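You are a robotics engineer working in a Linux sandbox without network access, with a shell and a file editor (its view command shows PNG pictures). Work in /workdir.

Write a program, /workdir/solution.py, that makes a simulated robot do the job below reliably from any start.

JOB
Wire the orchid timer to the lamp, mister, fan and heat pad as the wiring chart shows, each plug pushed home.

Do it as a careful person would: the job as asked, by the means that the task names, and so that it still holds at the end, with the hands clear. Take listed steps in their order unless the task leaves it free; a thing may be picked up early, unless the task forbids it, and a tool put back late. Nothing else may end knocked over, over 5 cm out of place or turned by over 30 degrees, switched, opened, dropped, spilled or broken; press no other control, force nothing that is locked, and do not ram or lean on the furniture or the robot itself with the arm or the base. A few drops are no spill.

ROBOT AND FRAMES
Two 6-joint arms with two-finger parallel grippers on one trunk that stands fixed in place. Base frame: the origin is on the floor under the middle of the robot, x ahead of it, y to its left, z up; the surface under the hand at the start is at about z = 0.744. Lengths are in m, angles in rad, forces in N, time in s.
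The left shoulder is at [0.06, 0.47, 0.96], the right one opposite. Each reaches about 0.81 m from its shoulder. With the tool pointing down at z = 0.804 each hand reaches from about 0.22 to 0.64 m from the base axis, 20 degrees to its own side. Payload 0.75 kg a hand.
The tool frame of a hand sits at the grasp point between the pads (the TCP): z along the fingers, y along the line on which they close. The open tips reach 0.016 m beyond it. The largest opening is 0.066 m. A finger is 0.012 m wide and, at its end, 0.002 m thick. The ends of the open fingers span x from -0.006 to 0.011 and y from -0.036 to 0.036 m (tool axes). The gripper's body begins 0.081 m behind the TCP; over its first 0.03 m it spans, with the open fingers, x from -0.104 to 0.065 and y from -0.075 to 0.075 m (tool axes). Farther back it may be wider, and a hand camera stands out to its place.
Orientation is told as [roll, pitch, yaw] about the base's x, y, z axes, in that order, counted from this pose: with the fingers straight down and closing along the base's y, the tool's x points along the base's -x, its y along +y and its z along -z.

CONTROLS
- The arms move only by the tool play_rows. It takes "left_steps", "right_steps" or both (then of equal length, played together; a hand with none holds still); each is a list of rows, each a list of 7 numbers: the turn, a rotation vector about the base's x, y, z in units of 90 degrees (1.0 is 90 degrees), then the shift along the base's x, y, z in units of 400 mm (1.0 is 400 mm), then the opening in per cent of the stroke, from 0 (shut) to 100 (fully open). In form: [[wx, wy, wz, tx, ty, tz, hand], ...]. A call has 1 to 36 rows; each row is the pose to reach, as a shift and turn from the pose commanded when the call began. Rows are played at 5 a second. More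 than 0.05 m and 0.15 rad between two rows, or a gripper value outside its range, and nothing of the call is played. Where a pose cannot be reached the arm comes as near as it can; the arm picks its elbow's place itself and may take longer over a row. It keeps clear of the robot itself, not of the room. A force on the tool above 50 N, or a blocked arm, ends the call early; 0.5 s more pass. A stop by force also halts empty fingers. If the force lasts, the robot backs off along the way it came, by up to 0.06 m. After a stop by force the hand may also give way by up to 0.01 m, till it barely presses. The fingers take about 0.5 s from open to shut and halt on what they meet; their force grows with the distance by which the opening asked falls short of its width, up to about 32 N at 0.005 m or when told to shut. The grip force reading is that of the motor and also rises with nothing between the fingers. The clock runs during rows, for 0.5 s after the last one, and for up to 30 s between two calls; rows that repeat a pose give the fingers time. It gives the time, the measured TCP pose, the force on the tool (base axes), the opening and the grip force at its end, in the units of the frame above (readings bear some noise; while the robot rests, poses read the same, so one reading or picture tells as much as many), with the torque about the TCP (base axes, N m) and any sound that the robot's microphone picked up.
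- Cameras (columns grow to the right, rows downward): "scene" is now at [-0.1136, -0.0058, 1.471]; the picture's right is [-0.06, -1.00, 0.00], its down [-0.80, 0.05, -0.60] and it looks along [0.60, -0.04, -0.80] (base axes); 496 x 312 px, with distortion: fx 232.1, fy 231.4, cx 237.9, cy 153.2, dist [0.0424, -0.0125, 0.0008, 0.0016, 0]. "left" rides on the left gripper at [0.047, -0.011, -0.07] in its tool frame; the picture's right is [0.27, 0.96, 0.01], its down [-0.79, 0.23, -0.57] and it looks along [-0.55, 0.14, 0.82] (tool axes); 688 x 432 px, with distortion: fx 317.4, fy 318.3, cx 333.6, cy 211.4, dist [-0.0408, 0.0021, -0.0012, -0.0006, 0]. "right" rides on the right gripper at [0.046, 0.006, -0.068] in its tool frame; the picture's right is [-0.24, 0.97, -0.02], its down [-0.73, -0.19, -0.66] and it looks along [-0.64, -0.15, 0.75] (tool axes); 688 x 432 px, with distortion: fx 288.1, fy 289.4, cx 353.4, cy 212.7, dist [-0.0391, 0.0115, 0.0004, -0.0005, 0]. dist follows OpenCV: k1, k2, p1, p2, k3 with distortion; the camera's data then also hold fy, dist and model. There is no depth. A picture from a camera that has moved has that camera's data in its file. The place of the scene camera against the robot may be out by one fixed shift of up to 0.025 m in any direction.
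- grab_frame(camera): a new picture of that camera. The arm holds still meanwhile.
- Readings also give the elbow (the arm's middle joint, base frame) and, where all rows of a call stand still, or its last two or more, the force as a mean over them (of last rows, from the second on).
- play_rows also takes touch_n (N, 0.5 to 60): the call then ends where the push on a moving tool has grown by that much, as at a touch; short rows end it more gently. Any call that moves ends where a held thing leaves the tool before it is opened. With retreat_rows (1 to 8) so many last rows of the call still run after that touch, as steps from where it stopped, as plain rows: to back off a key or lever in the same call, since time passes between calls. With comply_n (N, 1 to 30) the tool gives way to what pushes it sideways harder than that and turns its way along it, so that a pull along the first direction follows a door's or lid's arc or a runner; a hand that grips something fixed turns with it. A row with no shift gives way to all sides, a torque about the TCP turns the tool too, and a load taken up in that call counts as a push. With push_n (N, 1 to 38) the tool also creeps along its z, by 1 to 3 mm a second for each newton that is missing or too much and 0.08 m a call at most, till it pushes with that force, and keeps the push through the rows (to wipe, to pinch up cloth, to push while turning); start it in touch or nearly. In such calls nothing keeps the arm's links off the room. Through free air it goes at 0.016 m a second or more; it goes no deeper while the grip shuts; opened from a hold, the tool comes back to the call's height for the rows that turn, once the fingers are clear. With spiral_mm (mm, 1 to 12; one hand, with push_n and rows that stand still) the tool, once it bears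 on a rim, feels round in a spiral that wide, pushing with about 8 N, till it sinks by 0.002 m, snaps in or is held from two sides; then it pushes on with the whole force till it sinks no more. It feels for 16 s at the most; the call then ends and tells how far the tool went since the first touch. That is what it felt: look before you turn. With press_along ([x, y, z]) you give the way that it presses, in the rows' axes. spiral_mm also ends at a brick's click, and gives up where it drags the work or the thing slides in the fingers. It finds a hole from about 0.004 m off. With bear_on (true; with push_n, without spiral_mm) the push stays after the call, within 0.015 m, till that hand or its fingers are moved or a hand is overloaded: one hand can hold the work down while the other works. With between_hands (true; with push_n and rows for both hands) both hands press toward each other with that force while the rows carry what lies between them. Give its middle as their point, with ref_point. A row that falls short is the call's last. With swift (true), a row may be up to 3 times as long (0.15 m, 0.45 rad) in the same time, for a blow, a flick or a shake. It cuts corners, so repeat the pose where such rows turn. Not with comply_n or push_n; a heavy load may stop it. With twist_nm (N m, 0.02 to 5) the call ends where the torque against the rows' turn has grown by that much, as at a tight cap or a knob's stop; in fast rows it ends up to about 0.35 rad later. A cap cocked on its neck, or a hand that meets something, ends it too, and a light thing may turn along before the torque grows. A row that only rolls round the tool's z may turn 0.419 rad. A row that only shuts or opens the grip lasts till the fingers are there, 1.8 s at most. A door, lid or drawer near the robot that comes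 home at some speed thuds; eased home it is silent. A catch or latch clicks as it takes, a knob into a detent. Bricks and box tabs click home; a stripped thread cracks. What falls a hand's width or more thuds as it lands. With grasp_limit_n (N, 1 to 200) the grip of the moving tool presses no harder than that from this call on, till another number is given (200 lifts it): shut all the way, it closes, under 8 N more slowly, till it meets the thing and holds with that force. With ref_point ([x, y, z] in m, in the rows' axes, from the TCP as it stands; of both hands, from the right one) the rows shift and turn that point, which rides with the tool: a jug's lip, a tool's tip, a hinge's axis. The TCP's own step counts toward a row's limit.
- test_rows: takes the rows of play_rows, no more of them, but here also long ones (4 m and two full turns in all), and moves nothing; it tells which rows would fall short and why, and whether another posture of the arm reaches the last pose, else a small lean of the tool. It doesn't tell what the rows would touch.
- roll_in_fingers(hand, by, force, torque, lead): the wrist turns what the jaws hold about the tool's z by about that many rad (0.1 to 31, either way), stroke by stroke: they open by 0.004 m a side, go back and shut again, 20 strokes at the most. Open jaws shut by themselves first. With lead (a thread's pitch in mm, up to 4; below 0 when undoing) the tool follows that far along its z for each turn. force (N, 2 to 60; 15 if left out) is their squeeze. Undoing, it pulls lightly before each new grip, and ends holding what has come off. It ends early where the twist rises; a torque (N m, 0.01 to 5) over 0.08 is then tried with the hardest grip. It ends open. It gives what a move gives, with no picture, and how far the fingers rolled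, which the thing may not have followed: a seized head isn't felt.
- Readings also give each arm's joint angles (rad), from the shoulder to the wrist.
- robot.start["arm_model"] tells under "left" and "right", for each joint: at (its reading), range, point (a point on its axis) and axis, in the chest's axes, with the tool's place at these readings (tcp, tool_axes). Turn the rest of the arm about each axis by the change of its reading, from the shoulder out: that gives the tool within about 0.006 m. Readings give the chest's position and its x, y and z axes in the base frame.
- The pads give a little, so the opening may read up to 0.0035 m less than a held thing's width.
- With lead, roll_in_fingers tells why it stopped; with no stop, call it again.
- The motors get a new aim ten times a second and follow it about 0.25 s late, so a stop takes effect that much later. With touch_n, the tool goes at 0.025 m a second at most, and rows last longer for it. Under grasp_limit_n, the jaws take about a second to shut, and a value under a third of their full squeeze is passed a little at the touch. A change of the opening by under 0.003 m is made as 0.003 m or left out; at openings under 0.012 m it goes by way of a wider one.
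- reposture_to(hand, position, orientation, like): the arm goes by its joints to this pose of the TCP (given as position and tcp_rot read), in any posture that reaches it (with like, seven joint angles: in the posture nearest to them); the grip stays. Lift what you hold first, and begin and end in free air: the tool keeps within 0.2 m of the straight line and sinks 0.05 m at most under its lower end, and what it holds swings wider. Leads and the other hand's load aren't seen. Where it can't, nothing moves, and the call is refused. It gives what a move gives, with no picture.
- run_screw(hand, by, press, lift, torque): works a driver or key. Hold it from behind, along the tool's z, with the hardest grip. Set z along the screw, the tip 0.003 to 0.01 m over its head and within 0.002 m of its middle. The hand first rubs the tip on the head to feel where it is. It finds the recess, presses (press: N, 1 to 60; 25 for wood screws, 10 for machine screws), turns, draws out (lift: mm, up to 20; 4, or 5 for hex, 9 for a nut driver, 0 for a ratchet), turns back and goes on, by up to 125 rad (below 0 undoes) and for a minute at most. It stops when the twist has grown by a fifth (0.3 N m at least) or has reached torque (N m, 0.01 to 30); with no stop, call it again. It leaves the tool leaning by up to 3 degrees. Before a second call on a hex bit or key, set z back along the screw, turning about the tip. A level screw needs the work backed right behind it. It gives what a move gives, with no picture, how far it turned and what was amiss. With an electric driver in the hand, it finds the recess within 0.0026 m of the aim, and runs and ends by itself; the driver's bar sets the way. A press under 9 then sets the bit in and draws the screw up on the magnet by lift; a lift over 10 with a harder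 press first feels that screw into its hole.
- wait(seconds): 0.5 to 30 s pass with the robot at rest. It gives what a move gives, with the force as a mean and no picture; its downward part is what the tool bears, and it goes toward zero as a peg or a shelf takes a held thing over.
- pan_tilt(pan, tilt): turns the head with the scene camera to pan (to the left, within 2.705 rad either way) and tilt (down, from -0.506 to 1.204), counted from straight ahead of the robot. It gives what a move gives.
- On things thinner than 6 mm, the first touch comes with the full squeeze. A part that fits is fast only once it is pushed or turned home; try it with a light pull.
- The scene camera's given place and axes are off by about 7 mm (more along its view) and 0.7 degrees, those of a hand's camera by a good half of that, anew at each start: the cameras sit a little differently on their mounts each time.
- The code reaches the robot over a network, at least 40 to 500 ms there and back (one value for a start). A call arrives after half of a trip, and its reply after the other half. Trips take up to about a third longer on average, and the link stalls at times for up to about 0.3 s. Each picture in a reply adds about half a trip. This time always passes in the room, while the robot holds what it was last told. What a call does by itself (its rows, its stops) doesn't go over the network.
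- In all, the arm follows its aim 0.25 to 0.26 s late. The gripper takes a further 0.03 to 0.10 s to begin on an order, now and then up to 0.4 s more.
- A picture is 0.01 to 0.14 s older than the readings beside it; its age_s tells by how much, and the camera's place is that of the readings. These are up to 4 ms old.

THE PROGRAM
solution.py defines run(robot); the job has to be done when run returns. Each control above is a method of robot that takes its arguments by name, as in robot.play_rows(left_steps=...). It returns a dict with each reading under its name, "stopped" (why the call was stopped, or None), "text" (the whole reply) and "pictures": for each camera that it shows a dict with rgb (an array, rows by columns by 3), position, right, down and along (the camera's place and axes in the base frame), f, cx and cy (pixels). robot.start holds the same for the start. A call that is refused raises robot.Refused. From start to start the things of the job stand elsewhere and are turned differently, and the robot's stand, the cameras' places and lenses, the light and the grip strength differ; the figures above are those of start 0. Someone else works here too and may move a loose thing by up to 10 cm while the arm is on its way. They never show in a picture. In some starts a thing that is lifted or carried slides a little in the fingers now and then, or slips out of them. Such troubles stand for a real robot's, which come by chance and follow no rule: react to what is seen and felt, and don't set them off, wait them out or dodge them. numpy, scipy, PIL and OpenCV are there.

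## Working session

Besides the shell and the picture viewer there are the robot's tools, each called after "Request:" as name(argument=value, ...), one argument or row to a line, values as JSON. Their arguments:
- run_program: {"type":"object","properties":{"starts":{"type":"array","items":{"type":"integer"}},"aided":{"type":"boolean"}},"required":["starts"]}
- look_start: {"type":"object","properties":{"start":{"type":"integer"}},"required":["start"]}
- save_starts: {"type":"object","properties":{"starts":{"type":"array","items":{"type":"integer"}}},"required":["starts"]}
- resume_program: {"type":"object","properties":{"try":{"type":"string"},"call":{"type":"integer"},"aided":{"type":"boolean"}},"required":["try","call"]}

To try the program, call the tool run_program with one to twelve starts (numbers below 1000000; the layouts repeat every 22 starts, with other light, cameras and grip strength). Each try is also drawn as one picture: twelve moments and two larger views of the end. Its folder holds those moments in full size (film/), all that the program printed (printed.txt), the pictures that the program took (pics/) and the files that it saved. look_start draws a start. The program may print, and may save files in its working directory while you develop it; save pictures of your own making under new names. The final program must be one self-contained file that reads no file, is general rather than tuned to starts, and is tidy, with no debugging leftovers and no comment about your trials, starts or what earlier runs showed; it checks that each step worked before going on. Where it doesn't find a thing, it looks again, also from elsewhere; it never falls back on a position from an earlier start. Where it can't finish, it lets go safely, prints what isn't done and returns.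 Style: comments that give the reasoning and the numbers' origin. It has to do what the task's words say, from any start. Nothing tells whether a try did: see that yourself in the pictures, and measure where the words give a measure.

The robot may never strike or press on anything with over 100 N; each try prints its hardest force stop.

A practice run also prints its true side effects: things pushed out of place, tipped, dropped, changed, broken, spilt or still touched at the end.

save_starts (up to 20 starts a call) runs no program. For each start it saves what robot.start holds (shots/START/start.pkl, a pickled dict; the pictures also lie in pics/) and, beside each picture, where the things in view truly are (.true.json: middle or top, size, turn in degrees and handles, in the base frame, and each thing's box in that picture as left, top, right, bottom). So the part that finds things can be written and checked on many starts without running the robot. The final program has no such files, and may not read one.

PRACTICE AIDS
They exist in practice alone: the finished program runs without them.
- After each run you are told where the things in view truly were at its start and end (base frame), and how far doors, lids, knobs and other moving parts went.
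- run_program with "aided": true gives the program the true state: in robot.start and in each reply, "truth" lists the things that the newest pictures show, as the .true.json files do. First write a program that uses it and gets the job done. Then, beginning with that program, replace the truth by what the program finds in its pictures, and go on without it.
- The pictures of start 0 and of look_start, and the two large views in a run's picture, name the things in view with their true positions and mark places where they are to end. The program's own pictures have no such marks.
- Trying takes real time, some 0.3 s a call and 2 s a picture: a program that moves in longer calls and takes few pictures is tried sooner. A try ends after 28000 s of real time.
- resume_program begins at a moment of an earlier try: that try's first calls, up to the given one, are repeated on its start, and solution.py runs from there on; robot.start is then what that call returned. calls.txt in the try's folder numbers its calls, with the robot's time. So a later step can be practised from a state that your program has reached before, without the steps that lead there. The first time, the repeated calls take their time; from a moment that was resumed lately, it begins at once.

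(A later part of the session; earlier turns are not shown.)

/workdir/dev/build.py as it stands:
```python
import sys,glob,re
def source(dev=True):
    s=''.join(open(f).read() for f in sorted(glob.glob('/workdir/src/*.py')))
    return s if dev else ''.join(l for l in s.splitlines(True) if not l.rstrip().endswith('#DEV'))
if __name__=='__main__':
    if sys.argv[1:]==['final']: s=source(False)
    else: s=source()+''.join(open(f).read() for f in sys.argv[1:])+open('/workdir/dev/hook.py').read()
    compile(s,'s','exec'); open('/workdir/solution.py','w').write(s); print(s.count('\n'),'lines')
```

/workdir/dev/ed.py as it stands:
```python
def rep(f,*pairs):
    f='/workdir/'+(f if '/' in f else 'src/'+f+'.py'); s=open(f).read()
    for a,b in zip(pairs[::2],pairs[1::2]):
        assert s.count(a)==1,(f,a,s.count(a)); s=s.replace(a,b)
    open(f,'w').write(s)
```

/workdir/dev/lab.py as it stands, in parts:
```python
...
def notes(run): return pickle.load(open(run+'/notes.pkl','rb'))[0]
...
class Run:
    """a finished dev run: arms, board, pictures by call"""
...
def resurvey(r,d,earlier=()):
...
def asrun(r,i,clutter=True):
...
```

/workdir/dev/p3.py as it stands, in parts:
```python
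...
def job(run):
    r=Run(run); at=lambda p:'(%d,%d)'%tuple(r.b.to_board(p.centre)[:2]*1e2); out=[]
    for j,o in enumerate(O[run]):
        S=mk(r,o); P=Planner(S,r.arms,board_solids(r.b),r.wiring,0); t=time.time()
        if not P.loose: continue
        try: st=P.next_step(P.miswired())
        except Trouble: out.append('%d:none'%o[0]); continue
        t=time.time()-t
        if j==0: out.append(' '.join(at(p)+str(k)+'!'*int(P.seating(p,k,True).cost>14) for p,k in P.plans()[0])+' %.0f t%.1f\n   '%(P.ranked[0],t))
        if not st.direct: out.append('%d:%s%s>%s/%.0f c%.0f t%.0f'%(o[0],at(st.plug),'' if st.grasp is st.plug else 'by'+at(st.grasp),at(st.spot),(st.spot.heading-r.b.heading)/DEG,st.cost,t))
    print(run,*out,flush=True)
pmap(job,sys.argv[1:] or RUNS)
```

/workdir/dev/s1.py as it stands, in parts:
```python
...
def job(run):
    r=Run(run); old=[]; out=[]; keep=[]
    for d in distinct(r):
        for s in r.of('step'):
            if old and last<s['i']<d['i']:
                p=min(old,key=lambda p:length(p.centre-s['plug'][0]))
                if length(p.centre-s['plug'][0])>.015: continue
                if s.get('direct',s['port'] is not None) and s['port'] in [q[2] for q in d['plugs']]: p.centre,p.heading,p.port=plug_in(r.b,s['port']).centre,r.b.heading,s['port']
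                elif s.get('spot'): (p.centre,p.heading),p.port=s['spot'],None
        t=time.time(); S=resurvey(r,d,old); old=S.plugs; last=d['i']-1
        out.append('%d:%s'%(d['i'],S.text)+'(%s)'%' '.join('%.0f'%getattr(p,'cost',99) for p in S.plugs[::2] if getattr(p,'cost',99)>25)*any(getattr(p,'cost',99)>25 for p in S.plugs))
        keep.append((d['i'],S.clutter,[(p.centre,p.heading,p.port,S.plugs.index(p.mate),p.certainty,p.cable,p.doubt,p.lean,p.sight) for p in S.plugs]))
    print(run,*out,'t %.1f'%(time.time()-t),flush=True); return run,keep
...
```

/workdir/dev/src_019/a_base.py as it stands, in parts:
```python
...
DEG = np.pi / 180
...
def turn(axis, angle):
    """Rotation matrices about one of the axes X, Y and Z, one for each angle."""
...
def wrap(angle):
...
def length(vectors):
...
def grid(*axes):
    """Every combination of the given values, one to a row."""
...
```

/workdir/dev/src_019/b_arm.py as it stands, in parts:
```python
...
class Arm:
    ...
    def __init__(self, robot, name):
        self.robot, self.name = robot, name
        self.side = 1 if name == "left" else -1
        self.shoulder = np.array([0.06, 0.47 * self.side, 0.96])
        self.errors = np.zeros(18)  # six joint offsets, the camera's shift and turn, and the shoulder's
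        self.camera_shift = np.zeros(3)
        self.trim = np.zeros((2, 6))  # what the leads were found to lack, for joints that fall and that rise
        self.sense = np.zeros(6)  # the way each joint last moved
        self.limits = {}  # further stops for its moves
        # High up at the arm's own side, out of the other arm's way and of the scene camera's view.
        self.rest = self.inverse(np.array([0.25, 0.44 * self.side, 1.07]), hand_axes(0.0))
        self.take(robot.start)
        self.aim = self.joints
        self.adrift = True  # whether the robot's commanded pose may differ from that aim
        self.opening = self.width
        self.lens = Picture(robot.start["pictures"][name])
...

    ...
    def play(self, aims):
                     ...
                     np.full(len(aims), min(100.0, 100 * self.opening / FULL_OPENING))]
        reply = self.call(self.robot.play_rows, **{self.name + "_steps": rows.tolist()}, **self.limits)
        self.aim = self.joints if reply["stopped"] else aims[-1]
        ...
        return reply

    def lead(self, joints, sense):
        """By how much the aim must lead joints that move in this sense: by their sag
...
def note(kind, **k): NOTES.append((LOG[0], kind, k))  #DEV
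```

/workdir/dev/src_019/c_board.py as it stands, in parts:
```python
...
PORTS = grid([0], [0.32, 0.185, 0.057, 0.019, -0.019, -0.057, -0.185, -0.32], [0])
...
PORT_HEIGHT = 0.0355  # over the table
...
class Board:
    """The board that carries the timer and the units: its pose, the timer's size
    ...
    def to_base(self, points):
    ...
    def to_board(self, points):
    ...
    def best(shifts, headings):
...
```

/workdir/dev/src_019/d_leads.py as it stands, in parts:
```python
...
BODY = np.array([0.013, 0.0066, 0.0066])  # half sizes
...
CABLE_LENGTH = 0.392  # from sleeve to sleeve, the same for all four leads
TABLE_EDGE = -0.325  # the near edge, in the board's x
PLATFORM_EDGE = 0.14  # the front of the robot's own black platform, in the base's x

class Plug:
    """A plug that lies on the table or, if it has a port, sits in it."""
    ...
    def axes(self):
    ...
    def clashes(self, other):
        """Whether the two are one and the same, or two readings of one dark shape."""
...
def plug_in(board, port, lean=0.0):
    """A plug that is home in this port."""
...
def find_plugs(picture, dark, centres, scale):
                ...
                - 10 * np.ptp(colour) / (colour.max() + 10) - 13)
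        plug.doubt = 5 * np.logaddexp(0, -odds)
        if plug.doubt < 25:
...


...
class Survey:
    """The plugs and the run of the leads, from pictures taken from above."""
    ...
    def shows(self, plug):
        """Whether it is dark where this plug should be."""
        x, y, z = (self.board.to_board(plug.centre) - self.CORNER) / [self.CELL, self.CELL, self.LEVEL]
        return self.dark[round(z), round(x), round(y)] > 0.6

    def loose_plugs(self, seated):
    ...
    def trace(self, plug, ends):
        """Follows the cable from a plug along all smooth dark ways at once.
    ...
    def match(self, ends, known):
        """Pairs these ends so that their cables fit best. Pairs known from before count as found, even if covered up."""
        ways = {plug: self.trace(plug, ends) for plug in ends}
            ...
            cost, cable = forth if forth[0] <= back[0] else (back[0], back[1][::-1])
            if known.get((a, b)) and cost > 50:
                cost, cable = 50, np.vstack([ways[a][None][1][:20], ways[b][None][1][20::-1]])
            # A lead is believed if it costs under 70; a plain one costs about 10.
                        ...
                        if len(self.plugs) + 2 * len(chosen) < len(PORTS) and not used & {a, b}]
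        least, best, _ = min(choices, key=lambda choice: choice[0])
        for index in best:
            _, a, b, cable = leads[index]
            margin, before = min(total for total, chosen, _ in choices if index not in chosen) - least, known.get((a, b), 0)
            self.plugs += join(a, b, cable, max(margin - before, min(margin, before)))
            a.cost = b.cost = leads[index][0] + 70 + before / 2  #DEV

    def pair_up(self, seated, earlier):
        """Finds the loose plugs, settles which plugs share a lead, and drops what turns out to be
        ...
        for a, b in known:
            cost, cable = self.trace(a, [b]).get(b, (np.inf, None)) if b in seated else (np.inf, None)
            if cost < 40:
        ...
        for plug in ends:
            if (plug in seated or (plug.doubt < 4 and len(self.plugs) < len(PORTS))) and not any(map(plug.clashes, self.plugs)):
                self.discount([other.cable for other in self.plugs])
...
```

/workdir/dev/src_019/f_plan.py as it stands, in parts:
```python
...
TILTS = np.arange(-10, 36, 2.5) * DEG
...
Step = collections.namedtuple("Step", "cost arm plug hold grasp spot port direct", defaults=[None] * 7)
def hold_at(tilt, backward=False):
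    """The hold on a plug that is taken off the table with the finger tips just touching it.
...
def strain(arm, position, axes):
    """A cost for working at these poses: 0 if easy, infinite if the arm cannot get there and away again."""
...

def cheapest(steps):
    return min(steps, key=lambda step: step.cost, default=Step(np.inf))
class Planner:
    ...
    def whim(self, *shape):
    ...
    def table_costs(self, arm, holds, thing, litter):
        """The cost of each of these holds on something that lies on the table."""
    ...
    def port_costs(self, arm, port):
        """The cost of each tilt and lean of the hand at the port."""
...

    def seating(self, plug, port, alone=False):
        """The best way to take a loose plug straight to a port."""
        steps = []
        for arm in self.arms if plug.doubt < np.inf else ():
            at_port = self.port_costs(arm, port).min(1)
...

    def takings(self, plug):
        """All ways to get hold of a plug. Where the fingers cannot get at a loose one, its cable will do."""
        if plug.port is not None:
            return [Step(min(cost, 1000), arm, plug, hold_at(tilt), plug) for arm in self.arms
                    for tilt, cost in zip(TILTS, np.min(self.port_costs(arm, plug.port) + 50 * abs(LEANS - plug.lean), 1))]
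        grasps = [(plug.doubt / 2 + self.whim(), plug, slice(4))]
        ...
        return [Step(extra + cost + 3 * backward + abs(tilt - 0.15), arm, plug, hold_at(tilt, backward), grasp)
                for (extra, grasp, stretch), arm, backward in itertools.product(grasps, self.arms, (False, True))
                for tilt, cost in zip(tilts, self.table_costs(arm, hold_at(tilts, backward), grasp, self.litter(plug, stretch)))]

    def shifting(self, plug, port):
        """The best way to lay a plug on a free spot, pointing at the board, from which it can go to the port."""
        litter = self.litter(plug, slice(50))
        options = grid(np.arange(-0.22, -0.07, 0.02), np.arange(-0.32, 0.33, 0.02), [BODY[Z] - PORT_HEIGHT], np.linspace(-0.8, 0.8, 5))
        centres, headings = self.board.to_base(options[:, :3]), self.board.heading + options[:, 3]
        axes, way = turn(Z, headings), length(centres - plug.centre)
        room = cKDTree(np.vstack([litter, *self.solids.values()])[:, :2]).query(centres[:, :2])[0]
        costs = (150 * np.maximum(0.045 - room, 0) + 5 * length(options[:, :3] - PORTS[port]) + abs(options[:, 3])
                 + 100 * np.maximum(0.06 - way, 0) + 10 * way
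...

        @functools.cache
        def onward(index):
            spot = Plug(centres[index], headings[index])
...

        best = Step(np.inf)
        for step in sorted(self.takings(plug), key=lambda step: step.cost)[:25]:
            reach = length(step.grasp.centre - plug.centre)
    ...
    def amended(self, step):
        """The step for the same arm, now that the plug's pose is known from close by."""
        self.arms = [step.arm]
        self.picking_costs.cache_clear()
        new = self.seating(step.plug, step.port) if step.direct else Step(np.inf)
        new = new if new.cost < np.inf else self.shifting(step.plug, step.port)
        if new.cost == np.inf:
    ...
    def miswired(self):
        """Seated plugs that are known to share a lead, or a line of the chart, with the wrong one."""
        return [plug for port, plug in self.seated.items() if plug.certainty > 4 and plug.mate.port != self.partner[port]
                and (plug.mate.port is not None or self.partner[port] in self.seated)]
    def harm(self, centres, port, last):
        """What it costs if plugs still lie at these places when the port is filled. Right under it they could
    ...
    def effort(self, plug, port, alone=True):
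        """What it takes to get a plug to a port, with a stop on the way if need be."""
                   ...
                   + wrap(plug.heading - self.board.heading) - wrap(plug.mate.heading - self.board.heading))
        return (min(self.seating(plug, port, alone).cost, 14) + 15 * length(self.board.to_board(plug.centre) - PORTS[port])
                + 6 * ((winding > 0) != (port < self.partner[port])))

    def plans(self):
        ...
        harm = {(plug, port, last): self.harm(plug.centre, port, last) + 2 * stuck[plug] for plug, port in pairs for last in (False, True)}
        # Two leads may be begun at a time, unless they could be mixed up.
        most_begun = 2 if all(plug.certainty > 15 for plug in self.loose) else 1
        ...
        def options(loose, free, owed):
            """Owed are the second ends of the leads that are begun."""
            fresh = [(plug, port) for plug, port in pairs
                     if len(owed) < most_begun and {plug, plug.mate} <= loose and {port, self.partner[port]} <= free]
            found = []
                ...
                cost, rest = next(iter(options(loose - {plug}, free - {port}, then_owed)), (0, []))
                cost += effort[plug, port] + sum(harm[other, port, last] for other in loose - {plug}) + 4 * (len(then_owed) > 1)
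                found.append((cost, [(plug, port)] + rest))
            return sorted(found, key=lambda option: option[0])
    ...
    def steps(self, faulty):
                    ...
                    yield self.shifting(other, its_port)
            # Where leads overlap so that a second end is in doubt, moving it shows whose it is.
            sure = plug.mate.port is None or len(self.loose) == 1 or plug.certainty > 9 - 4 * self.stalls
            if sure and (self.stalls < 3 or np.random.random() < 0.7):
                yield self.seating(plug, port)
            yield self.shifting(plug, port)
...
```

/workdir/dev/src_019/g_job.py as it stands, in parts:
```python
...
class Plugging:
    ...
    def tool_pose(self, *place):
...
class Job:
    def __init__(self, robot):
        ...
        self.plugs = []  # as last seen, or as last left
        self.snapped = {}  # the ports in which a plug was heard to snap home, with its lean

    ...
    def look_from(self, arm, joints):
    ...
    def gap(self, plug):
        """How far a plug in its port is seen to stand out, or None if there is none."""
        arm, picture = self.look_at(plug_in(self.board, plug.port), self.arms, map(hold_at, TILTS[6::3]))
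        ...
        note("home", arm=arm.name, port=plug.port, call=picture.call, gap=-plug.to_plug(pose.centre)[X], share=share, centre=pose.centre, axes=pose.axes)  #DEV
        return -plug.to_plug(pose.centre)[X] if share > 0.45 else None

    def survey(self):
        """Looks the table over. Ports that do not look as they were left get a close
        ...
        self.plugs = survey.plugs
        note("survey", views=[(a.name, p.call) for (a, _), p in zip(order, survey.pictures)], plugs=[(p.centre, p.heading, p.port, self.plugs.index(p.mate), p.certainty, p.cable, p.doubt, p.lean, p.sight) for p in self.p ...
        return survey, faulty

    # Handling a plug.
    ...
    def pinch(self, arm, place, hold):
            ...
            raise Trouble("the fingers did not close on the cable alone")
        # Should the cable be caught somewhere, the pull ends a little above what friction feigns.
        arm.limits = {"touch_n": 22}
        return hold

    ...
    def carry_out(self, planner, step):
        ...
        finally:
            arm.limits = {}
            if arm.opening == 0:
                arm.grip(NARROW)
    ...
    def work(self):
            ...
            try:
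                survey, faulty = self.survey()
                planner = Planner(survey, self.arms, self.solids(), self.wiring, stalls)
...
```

View /workdir/view/a.png

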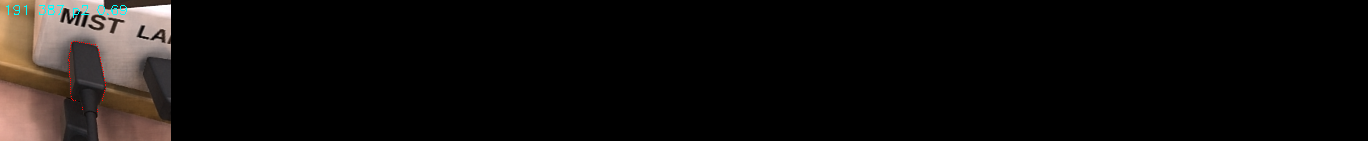

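```bash
cd /workdir && cat > /tmp/e.py <<'E'
exec(open('dev/ed.py').read())
rep('b_arm','''        self.limits = {}  # further stops for its moves
''','',''', **self.limits)''',''')''')
s=open('src/g_job.py').read()
rep('g_job','''        # Should the cable be caught somewhere, the pull ends a little above what friction feigns.
        arm.limits = {"touch_n": 22}
''','','''            arm.limits = {}
''','',
s[s.index('    def survey(self):'):s.index('        note("survey"')],
'''    def survey(self, thorough):
        """Looks the table over. Ports that do not look as they were left get a close look; in a
        thorough survey all filled ones do. Returns the survey and the plugs that are in but not home."""
        # The arm that is already out looks first.
        order = sorted(self.views, key=lambda view: -abs(view[0].joints - view[0].rest).max())
        survey = Survey(self.board, [(arm, self.look_from(arm, joints)) for arm, joints in order])
        seated = []
        for port in range(len(PORTS)):
            plug = plug_in(self.board, port, self.snapped.get(port, 0.0))
            filled = port in self.snapped
            if (filled and thorough) or survey.shows(plug) != filled:
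                gap = self.gap(plug)
                filled = gap < np.inf
                # The close look is good to about 2 mm.
                if gap > 0.004:
                    self.snapped.pop(port, None)
            seated += [plug] * filled
        # A lead that was surely wired right stays in mind, even if one survey makes something else of it.
        self.wired = [plug for plug in self.plugs + self.wired if plug.certainty > SURE
                      and {plug.port, plug.mate.port} in map(set, self.wiring) and {plug.port, plug.mate.port} <= set(self.snapped)]
        survey.pair_up(seated, self.plugs + self.wired)
        self.plugs = survey.plugs
''','''        return survey, faulty
''','''        return survey, [plug for plug in seated if plug.port not in self.snapped]
''',
'''stand out, or None if there is none."""''','''stand out; infinite if there is none."""''',
'''if share > 0.45 else None''','''if share > 0.45 else np.inf''',
'''self.survey()''','''self.survey(thorough=stalls >= 2 or len(self.snapped) == len(PORTS))''',
'''        self.snapped = {}  #''','''        self.wired = []  # the plugs of finished leads, as they were when finished
        self.snapped = {}  #''')
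rep('d_leads','''        x, y, z = (self.board.to_board(plug.centre) - self.CORNER) / [self.CELL, self.CELL, self.LEVEL]
        return self.dark[round(z), round(x), round(y)] > 0.6
''','''        points = self.board.to_board(plug.to_base(grid([0.004, -0.004, -0.011], [0], [0])))
        x, y, z = np.round((points - self.CORNER) / [self.CELL, self.CELL, self.LEVEL]).astype(int).T
        return self.dark[z, x, y].min() > 0.55
''','''            if known.get((a, b)) and cost > 50:
                cost, cable = 50, np.vstack''','''            if known.get((a, b)) and cost > 55 - known[a, b] / 2:
                cost, cable = 55 - known[a, b] / 2, cable if cost < 70 else np.vstack''',
'''if b in seated else (np.inf, None)''','''if b in seated and known[a, b] > SURE else (np.inf, None)''',
'''PLATFORM_EDGE = 0.14''','''SURE = 15  # a pairing with more certainty than this is not in doubt; a lead that lies apart has about 60
PLATFORM_EDGE = 0.14''')
s=open('src/f_plan.py').read()
rep('f_plan','''def cheapest(steps):''','''def twists(plug, places):
    """Whether a plug would be carried over its own lead on the way to these places, which leaves a twist in it."""
    own = np.vstack([plug.cable[15:], plug.mate.to_base(grid([-0.01, 0, 0.01], [0], [0]))])
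    return cKDTree(own[:, :2]).query(np.linspace(plug.centre, places, 40)[..., :2])[0].min(0) < 0.007


def cheapest(steps):''',
s[s.index('        costs = (150 * np.maximum(0.045'):s.index('        best = Step(np.inf)')],
'''        distance = length(options[:, :3] - PORTS[port])
        costs = (150 * np.maximum(0.045 - room, 0) + 5 * distance + abs(options[:, 3])
                 + 100 * np.maximum(0.06 - way, 0) + 10 * way + 3 * twists(plug, centres)
                 + sum(self.harm(centres, other, other != self.partner[port]) for other in self.free - {port}) / 5)
        # The way on to the port is reckoned for all spots by the arms' reach, and for the best ones also by the room there.
        tool_poses = hold_at(TILTS).tool_pose(centres[:, None], axes[:, None])
        reach_costs = np.min([strain(arm, *tool_poses) + self.port_costs(arm, port).min(1) for arm in self.arms], (0, 2))
        costs += np.minimum(reach_costs / 2, 20 + 50 * distance)

        @functools.cache
        def onward(index):
            spot = Plug(centres[index], headings[index])
            cost = np.min([self.table_costs(arm, hold_at(TILTS), spot, litter) + self.port_costs(arm, port).min(1) for arm in self.arms])
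            return min(cost - min(reach_costs[index], 20), 20) / 2

''',
'''    def takings(self, plug):''','''    def takings(self, plug, arms):''',
'''plug) for arm in self.arms
                    for tilt''','''plug) for arm in arms
                    for tilt''','''itertools.product(grasps, self.arms,''','''itertools.product(grasps, arms,''',
'''    def shifting(self, plug, port):''','''    def shifting(self, plug, port, arms=None):''',
'''sorted(self.takings(plug),''','''sorted(self.takings(plug, arms or self.arms),''',
'''    def seating(self, plug, port, alone=False):''','''    def seating(self, plug, port, arms=None, alone=False):''',
'''for arm in self.arms if plug.doubt < np.inf else ():''','''for arm in (arms or self.arms) if plug.doubt < np.inf else ():''',
'''        self.arms = [step.arm]
''','','''self.seating(step.plug, step.port) if''','''self.seating(step.plug, step.port, [step.arm]) if''','''self.shifting(step.plug, step.port)''','''self.shifting(step.plug, step.port, [step.arm])''',
'''self.seating(plug, port, alone).cost''','''self.seating(plug, port, alone=alone).cost''',
'''                + 6 * ((winding > 0) != (port < self.partner[port])))''',
'''                + 12 * ((winding > 0) != (port < self.partner[port])))''',
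s[s.index('        # Two leads may be begun'):s.index('        @functools.cache\n        def options')],
'''        twist = {(plug, port): 20 * twists(plug, plug_in(self.board, port).to_base([-0.03, 0, 0])) for plug, port in pairs}
        # One lead should be finished before the next is begun, all the more if they could be mixed up.
        juggling = 5 if all(plug.certainty > SURE for plug in self.loose) else 10

''','''len(owed) < most_begun''','''len(owed) < 2 + (self.stalls > 2)''',
'''                cost += effort[plug, port] + sum(harm[other, port, last] for other in loose - {plug}) + 4 * (len(then_owed) > 1)
''','''                cost += (effort[plug, port] + sum(harm[other, port, last] for other in loose - {plug})
                         + (0 if last else twist[plug, port] + juggling * len(owed)))
''',
s[s.index('            # Where leads overlap so'):s.index('                yield self.seating')],
'''            if self.stalls < 3 or np.random.random() < 0.7:
''',
'''plug.certainty > 4 and''','''plug.certainty > max(10 - 3 * self.stalls, 2) and''')
E
python3 /tmp/e.py && sed -i "s/P.seating(p,k,True)/P.seating(p,k,alone=True)/" dev/p3.py && cat >> dev/lab.py <<'E'
RUNS=['012s0','012s10','016s14']+['018s%d'%s for s in(21,9,5,15,6,8)]+['019s%d'%s for s in(21,5,3,1,2,4,7,11)]
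E
python3 - <<'E'
exec(open('/workdir/dev/ed.py').read())
rep('dev/s1.py',"old=[]; out","old=[]; wired=[]; out","        t=time.time(); S=resurvey(r,d,old)","""        wired=[p for p in old+wired if p.certainty>SURE and {p.port,p.mate.port} in map(set,r.wiring) and {p.port,p.mate.port}<={q[2] for q in d['plugs']}]
        t=time.time(); S=resurvey(r,d,old+wired)""","    print(run,*out,","    print(run,*[o for o in out if 'O' in o or '(' in o or min(int(x) for x in o.split(':')[1].split(','))<15],")
E
python3 dev/s1.py 2>&1 | cut -c1-700
```

```text
012s10 41:4,62,61,4 81:60,4,4,46 122:57,4,4,47 334:30,30,30,58(29) t 2.3
012s0 369:30,30,30,34(35) 411:30,30,30,37(33) t 2.3
016s14 t 1.7
018s9 265:30,30,34,47(36) 335:30,30,30,14 t 1.8
018s21 194:30,65,55OFF9,31OFF8 236:30,30,46,33OFF8 292:30,47,30,34OFF8(40) 330:30,30,13,0OFF11(40 99) 353:30,30,30,0(40 36) 378:30,30,30,45(40) 409:30,30,30,21(40 49) 444:30,30,30,21(40 46) 565:30,30,30,26(40 44) 657:30,42,30,26(28 40 42) 691:30,13,15OFF15,26(48 55 42) t 4.0
018s5 259:30,30,44,0(99) 316:30,30,30,6OFF27(64) 365:30,30,30,45OFF7(25) 387:30,30,30,10(60) 422:30,30,30,23(47) 569:30,30,30,30(28 40) t 2.7
018s15 t 2.0
018s8 56:42,51,44,47(28 26) 93:30,30,32,33(27 31) 201:30,30,30,34(29) 241:30,30,57,30(26) 426:30,30,30,30(26) t 2.0
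018s6 55:9,9,62,63 92:62,9,9,47 119:64,10,10,47 153:30,11,11,47 t 2.9
019s5 t 1.7
019s21 t 3.8
019s1 258:30,30,5,5 285:30,30,2,2 311:30,30,2,3 336:30,30,5OFF7,3 364:30,30,10,0OFF7(99) 438:30,30,8,8 481:30,30,12,8 503:30,30,17,6,0OFF107(38 99) 538:30,30,30,25,0WRONGOFF37(45 99) 604:30,30,30,25(34) 658:30,30,30,30(30) t 3.3
019s3 t 3.6
019s4 55:62,8,60,8 421:30,30,30,30(37) t 2.9
019s2 51:2,63,61,2 84:38,48,4,4 119:30,4,39,4(40) 152:12,18,30,24(40) 212:27OFF8,45,43,34WRONGOFF114,0WRONGOFF68(36 99) 244:44,53,47,36(26) 271:14WRONGOFF37,43,30,30(56) 320:30,48,45,0WRONGOFF54(99) 374:30,47,46,0WRONGOFF69,0OFF12(99 99) 410:30,49,46,0WRONGOFF69,0WRONGOFF26(99 99) 446:30,63,48,0WRONGOFF59,0WRONGOFF79(99 99) 479:30,30,38,0WRONGOFF49,0WRONGOFF31(99 99) 534:30,30,30,0WRONGOFF38,0WRONGOFF37(99 99) t 5.5
019s7 t 2.1
019s11 t 2.8
```

```bash
cd /workdir && python3 dev/q10.py 019s2:212,271,320,339,374 019s4:421; python3 dev/p3.py 019s2 019s3 019s1 019s4 019s7 019s11 018s9 019s5 019s21 2>&1 | cut -c1-420
```

```text
019s2 (-9,25)2 (-21,27)1 (-9,-9)3 (-14,3)0 (-3,-18)4 (-9,-23)7 (-6,-6)5 (-10,-13)6 35 t0.3
    212:none 244:(-8,19)>(-16,24)/0 c5 t0 271:none 534:none
019s1 (-3,-21)4 (-10,-6)6 (-11,-23)7 (-14,-2)5 (-4,7)2 (-7,17)3 (-5,21)1 (-12,25)0 36 t0.5
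    311:(-1,9)by(-10,1)>(-19,3)/23 c18 t0 336:(-1,7)by(-10,1)>(-18,14)/-23 c21 t0 364:(-1,5)by(-15,10)>(-17,3)/46 c39 t0 438:(-3,5)by(-11,4)>(-19,-1)/23 c16 t0 481:(-3,7)by(-12,3)>(-15,19)/-46 c15 t0 538:none
019s4 (-6,4)6 (-6,-5)3 (-15,14)5 (-5,11)0 (-7,20)2 (-4,26)1 (-8,-24)7 (-17,-18)4 59 t0.7
   
019s3 (-8,5)2 (-10,13)1 (-1,29)3! (-7,41)0 (-14,-9)6 (-12,-6)5 (-5,-27)4! (-8,-37)7 59 t0.4
    340:(-5,-27)>(-12,-13)/0 c3 t0 365:(-9,-24)>(-12,-13)/0 c3 t0 429:(-14,-21)>(-12,-13)/0 c3 t0 454:(-12,-13)>(-22,-17)/-23 c4 t0 479:(-11,-21)>(-14,-11)/0 c3 t0 507:(-16,-19)>(-14,-11)/0 c3 t0 532:(-11,-23)>(-12,-13)/0 c3 t0 559:(-12,-13)>(-21,-19)/-23 c4 t0 584:(-15,-21)>(-14,-11)/0 c3 t0 615:(-7,-23)>(-14,-11)/0 c3 t0 642:(-13,-23)>(-14,-11)/0 c3 t0 669:(-7,-25)>(-14,-11)/0 c3 t0 694:(-13,-23)>(-14,-11)/0 c3 t0 
019s11 (-9,3)2 (-16,15)3 (-7,13)1 (-11,28)0 (-8,-25)7 (-19,-19)4 (-16,-2)5 (-16,-9)6 35 t0.4
    334:(-12,-14)by(-16,-12)>(-24,-13)/0 c9 t0
019s7 (-5,-8)5 (-10,-18)6 (-12,-30)7 (-12,-23)4 (-10,12)1 (-11,9)2 (-7,32)0 (-11,24)3 31 t0.9
   
018s9 (-6,-5)5 (-5,-13)6 (-9,6)1 (-12,-2)2 (-7,-26)7! (-12,-26)4 (-3,31)3 (-8,29)0! 56 t0.4
    219:(-7,-26)>(-8,-31)/0 c2 t0 300:(-7,-26)>(-8,-31)/0 c2 t0
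019s5 (-2,4)1 (-7,3)2 (-2,16)3! (-3,32)0 (-15,-13)5 (-6,-16)7 (-10,-29)6 (-7,-9)4 70 t0.5
    53:(-2,16)by(-7,17)>(-12,12)/23 c12 t1
019s21 (-1,-14)6! (-11,-5)2 (-1,0)5! (-12,15)0 (-9,12)1 (-23,8)3 (-4,-35)7 (-14,-26)4 69 t0.5
    53:(-1,-14)by(-4,-10)>(-12,-13)/0 c11 t0 150:(-1,-1)by(-5,0)>(-15,-1)/0 c9 t0
```

View /workdir/view/a.png

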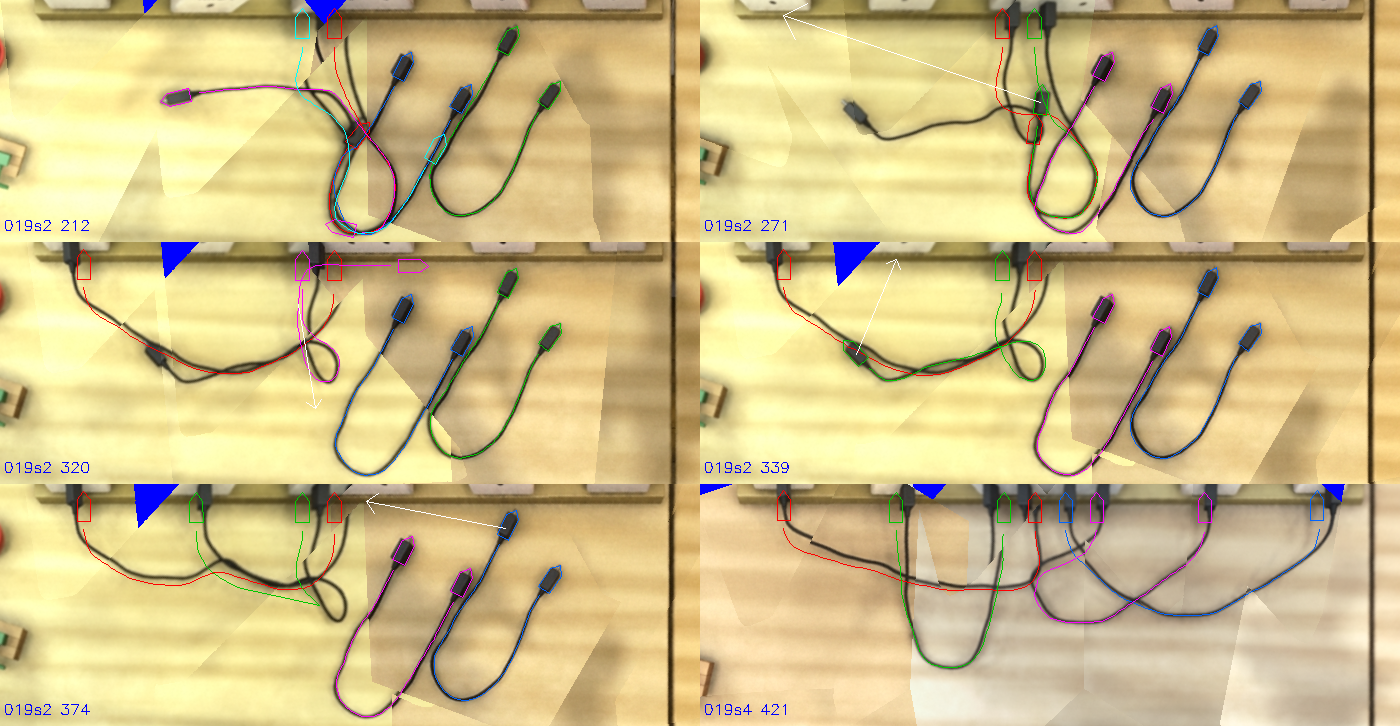

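```bash
cd /workdir && cat > dev/q12.py <<'E'
exec(open('dev/lab.py').read())
# where shifted plugs came to lie
for f in sorted(glob.glob('runs/%s_start*'%sys.argv[1])):
    N=notes(f); b=Board(*[d for i,k,d in N if k=='cal'][0]['board']); t=[]
    for i,k,d in N:
        if k=='step' and not d['direct']:
            nx=[e for j,kk,e in N if kk=='survey' and j>i]
            L=[p for p in nx[0]['plugs'] if p[2] is None] if nx else []
            if not L: continue
            reach=length(d['grasp']-d['plug'][0]); goal=Plug(*d['spot']).to_base([-0+reach,0,0]); p=min(L,key=lambda p:length(p[0]-goal))
            t.append('%s%d:%.0f/%.0f>%.0f'%('D%.0f@'%(reach*100) if reach>.005 else '',i,1e3*length((p[0]-goal)[:2]),(d['spot'][1]-b.heading)/DEG,wrap(p[1]-b.heading)/DEG))
    if t: print(f[5:],*t)
E
python3 dev/q12.py '019'
```

```text
019_start1 262:14/23>70 288:9/0>50 D12@311:66/23>54 D11@336:74/-23>-8 D13@364:71/46>-6 D4@387:196/0>24 D5@414:3/23>28 D7@438:101/23>12 D4@457:49/-23>-14 D7@481:19/23>46
019_start11 D4@334:45/0>-51
019_start2 172:22/0>103 247:222/0>-7 D14@320:18/-46>-29
019_start21 D5@53:14/0>-26 D4@150:8/0>-22
019_start3 D5@65:10/46>41 343:1/0>3 368:2/0>11 432:9/0>55 457:7/0>27 482:23/0>61 510:11/0>23 535:6/0>51 562:9/0>45 587:3/0>5 618:7/0>33 645:2/0>3 672:9/0>33 697:2/0>5 720:9/0>33 D7@745:15/46>55 D9@769:14/23>27 796:1/0>1 824:10/0>21 D4@851:30/0>47 877:6/0>11 D4@899:30/-23>35 D6@924:27/46>15 D4@946:32/-46>11 D4@968:24/-46>-1 D3@995:2/46>43 1019:2/0>-1
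019_start5 D5@53:11/23>6
```

```bash
cd /workdir && cat > /tmp/x.py <<'E'
exec(open('dev/lab.py').read())
r=Run('019s3'); S,P=asrun(r,454); a=r.arms[0]; ys=np.arange(-.2,.05,.02); np.set_printoptions(precision=1)
print(ys*100)
for x in(-.1,-.16):
  for h in(-46,-23,0,23,46,70,90):
    c=r.b.to_base(grid([x],ys,[-.029])); tp=hold_at(TILTS).tool_pose(c[:,None],turn(Z,np.full((len(c),1),r.b.heading+h*DEG)))
    print(x,h,(strain(a,*tp)+P.port_costs(a,4).min(1)).min(1))
print(P.port_costs(a,4).min(1))
E
python3 /tmp/x.py
```

```text
[-20. -18. -16. -14. -12. -10.  -8.  -6.  -4.  -2.  -0.   2.   4.]
-0.1 -46 [1.6 1.3 1.2 1.2 1.2 1.2 1.2 1.2 1.3 1.3 1.4 1.5 1.7]
-0.1 -23 [3.2 1.9 1.3 1.2 1.2 1.2 1.2 1.2 1.2 1.2 1.2 1.3 1.4]
-0.1 0 [inf inf inf 1.7 1.2 1.2 1.2 1.2 1.2 1.2 1.2 1.2 1.2]
-0.1 23 [inf inf inf inf inf 1.6 1.2 1.2 1.2 1.2 1.2 1.2 1.2]
-0.1 46 [inf inf inf inf inf 5.4 2.  1.2 1.2 1.2 1.2 1.2 1.2]
-0.1 70 [inf inf inf inf inf inf 3.8 2.  1.4 1.2 1.2 1.2 1.2]
-0.1 90 [inf inf inf inf inf inf 4.7 2.7 1.7 1.3 1.2 1.2 1.2]
-0.16 -46 [1.2 1.2 1.2 1.2 1.2 1.2 1.2 1.3 1.3 1.4 1.6 1.8 2.1]
-0.16 -23 [2.  1.3 1.2 1.2 1.2 1.2 1.2 1.2 1.2 1.2 1.3 1.4 1.6]
-0.16 0 [inf inf 1.9 1.2 1.2 1.2 1.2 1.2 1.2 1.2 1.2 1.2 1.2]
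-0.16 23 [inf inf inf 6.  1.5 1.2 1.2 1.2 1.2 1.2 1.2 1.2 1.2]
-0.16 46 [inf inf inf inf 3.5 1.7 1.2 1.2 1.2 1.2 1.2 1.2 1.2]
-0.16 70 [inf inf inf inf 5.2 2.9 1.7 1.3 1.2 1.2 1.2 1.2 1.2]
-0.16 90 [inf inf inf inf inf 3.5 2.1 1.4 1.2 1.2 1.2 1.2 1.2]
[inf inf inf inf inf inf 4.1 3.  2.2 1.7 1.4 1.3 1.2 1.2 1.2 1.3 1.5 1.7 2. ]
```

```bash
cd /workdir && cat > /tmp/e.py <<'E'
exec(open('dev/ed.py').read())
rep('f_plan','''        options = grid(np.arange(-0.22, -0.07, 0.02), np.arange(-0.32, 0.33, 0.02), [BODY[Z] - PORT_HEIGHT], np.linspace(-0.8, 0.8, 5))
''','''        spans = np.arange(-0.22, -0.07, 0.02), np.arange(-0.32, 0.33, 0.02), [BODY[Z] - PORT_HEIGHT], np.linspace(-0.8, 0.8, 5)
        options = grid(*spans)
''','''        costs += np.minimum(reach_costs / 2, 20 + 50 * distance)
''','''        # Its cable will shift the plug by a centimetre or two and turn it by up to 60 degrees, so the spots nearby count too.
        costs += ndimage.uniform_filter(np.minimum(reach_costs / 2, 20 + 50 * distance).reshape(*map(len, spans)), 5).ravel()
''','''+ 3 * twists(plug, centres)''','''+ 3 * twists(plug, centres) + self.whim(len(way))''')
s=open('src/d_leads.py').read()
rep('d_leads','''5 * np.logaddexp(0, -odds)''','''4 * np.logaddexp(0, 1.5 - odds)''','''plug.doubt < 4 and''','''plug.doubt < 7 and''',
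s[s.index('        """Pairs these ends so'):s.index('        least, best, _ = min(')],
'''        """Pairs these ends so that their cables fit best. A pair whose cable cannot be followed
        counts only if it is known from before, or if it is left over to make the fourth lead."""
        ways = {plug: self.trace(plug, ends) for plug in ends}
        leads = []
        for a, b in itertools.combinations(ends, 2):
            forth, back = ways[a].get(b, (np.inf, None)), ways[b].get(a, (np.inf, None))
            cost, cable = forth if forth[0] <= back[0] else (back[0], back[1][::-1])
            before = known.get((a, b), 0)
            # A lead is believed if it costs under 70; a plain one costs about 10.
            guessed = cost > 58 and not before
            if cost > 70:
                cable = np.vstack([ways[a][None][1][:20], ways[b][None][1][20::-1]])
            gain = 70 - min(cost, 58 - 0.6 * before) - a.doubt - b.doubt + before / 2
            if gain > 0 and length(cable[0] - cable[-1]) < CABLE_LENGTH and not a.clashes(b):
                leads.append((guessed, gain, a, b, cable))
        leads.sort(key=lambda lead: lead[0])
        missing, choices = (len(PORTS) - len(self.plugs)) // 2, [(0, [], set())]
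        for index, (guessed, gain, a, b, _) in enumerate(leads):
            rivals = {plug for plug in ends for end in (a, b) if end.clashes(plug)}
            choices += [(total + gain, chosen + [index], used | rivals) for total, chosen, used in choices
                        if guessed * (missing - 1) <= len(chosen) < missing and not used & {a, b}]
''','''        least, best, _ = min(choices''','''        most, best, _ = max(choices''','''            _, a, b, cable = leads[index]
            margin, before = min(total for total, chosen, _ in choices if index not in chosen) - least, known''',
'''            *_, a, b, cable = leads[index]
            margin, before = most - max(total for total, chosen, _ in choices if index not in chosen), known''',
'''leads[index][0] + 70 + before / 2''','''70 - leads[index][1] + before / 2''')
E
python3 /tmp/e.py; python3 dev/s1.py 2>&1 | cut -c1-700 | grep -v '^\S* t '; python3 dev/p3.py 019s3 | tail -1 | cut -c1-300
```

```text
012s0 369:30,30,30,23(35) 411:30,30,30,37(33) t 2.5
012s10 41:4,62,61,4 81:60,4,4,46 122:57,4,4,47 334:30,30,30,58(29) t 2.5
018s9 265:30,30,34,47(36) t 1.8
018s21 151:30,47,51,30(27) 194:30,65,45OFF9,30OFF8(29) 236:30,30,46,30OFF8(28) 292:30,47,30,30OFF8(40 26) 330:30,30,18,0OFF11(40 99) 353:30,30,30,2(40 37) 378:30,30,30,42(40 28) 409:30,30,30,21(40 49) 444:30,30,30,21(40 49) 565:30,30,30,26(41 44) 657:30,30,30,26(28 41 43) 691:30,10,5OFF15,26(48 57 43) t 4.0
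018s5 259:30,30,44,0(99) 316:30,30,30,4OFF27(66) 365:30,30,30,39OFF7(29) 387:30,30,30,10(60) 422:30,30,30,20(50) 569:30,30,30,30(28 40) t 2.8
018s8 56:42,51,44,46(28 26) 93:30,30,32,33(27 31) 201:30,30,30,34(29) 241:30,30,57,30(26) 426:30,30,30,30(26) t 1.8
018s6 55:9,9,62,62 92:50,9,9,47 119:64,10,10,47 153:30,11,11,47 t 2.6
019s1 258:30,30,5,5 285:30,30,2,2 311:30,30,2,3 336:30,30,5OFF7,3 364:30,30,10,0OFF159(70) 438:30,30,8,8 481:30,30,12,8 503:30,30,28,5,0OFF107(38 99) 538:30,30,30,13,0WRONGOFF37(45 99) 604:30,30,30,29(34) 658:30,30,30,30(30) t 3.1
019s4 55:50,8,60,8 421:30,30,30,30(37) t 2.9
019s2 51:2,63,61,2 84:38,48,4,4 119:30,4,39,4(40) 152:14,20,30,25(40) 212:27OFF8,33,30,19WRONGOFF114,0WRONGOFF68(39 99) 244:44,52,39,36(26) 271:1WRONGOFF37,31,30,30(57) 320:30,59,57,0(58) 374:30,12,47,46(58) 410:30,13,48,46(51) 446:30,13,53,38(50) 479:30,30,13,38(50) 534:30,30,30,13(50) t 3.1
    340:(-5,-27)>(-22,-5)/0 c5 t0 365:(-9,-24)>(-22,-5)/0 c4 t0 429:(-14,-21)>(-18,-5)/23 c7 t0 454:(-12,-13)>(-8,-1)/0 c4 t0 479:(-11,-21)>(-16,-11)/-23 c6 t0 507:(-16,-19)>(-18,-5)/23 c6 t0 532:(-11,-23)>(-16,-11)/-23 c7 t0 559:(-12,-13)>(-8,-1)/0 c4 t0 584:(-15,-21)>(-16,-11)/-23 c7 t0 615:(-7,-2
```

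```bash
cd /workdir && cat > /tmp/e.py <<'E'
exec(open('dev/ed.py').read())
rep('f_plan','''        costs += ndimage.uniform_filter(np.minimum(reach_costs / 2, 20 + 50 * distance).reshape(*map(len, spans)), 5).ravel()
''','''        bounded = np.minimum(reach_costs / 2, 20 + 50 * distance).reshape(*map(len, spans))
        costs += ndimage.uniform_filter(bounded, (3, 3, 1, 9)).ravel()
''')
rep('d_leads','if gain > 0 and','if gain > 6 * guessed and')
E
python3 /tmp/e.py; python3 dev/p3.py 019s3 | tail -1 | cut -c1-300; python3 dev/build.py
```

```text
    340:(-5,-27)>(-22,-5)/0 c5 t0 365:(-9,-24)>(-22,-5)/0 c4 t0 429:(-14,-21)>(-18,-5)/23 c7 t0 454:(-12,-13)>(-8,-1)/0 c4 t0 479:(-11,-21)>(-14,-9)/23 c6 t0 507:(-16,-19)>(-18,-5)/23 c6 t0 532:(-11,-23)>(-18,-5)/23 c7 t0 559:(-12,-13)>(-8,-1)/0 c4 t0 584:(-15,-21)>(-16,-11)/0 c7 t0 615:(-7,-23)>(-1
1780 lines
```

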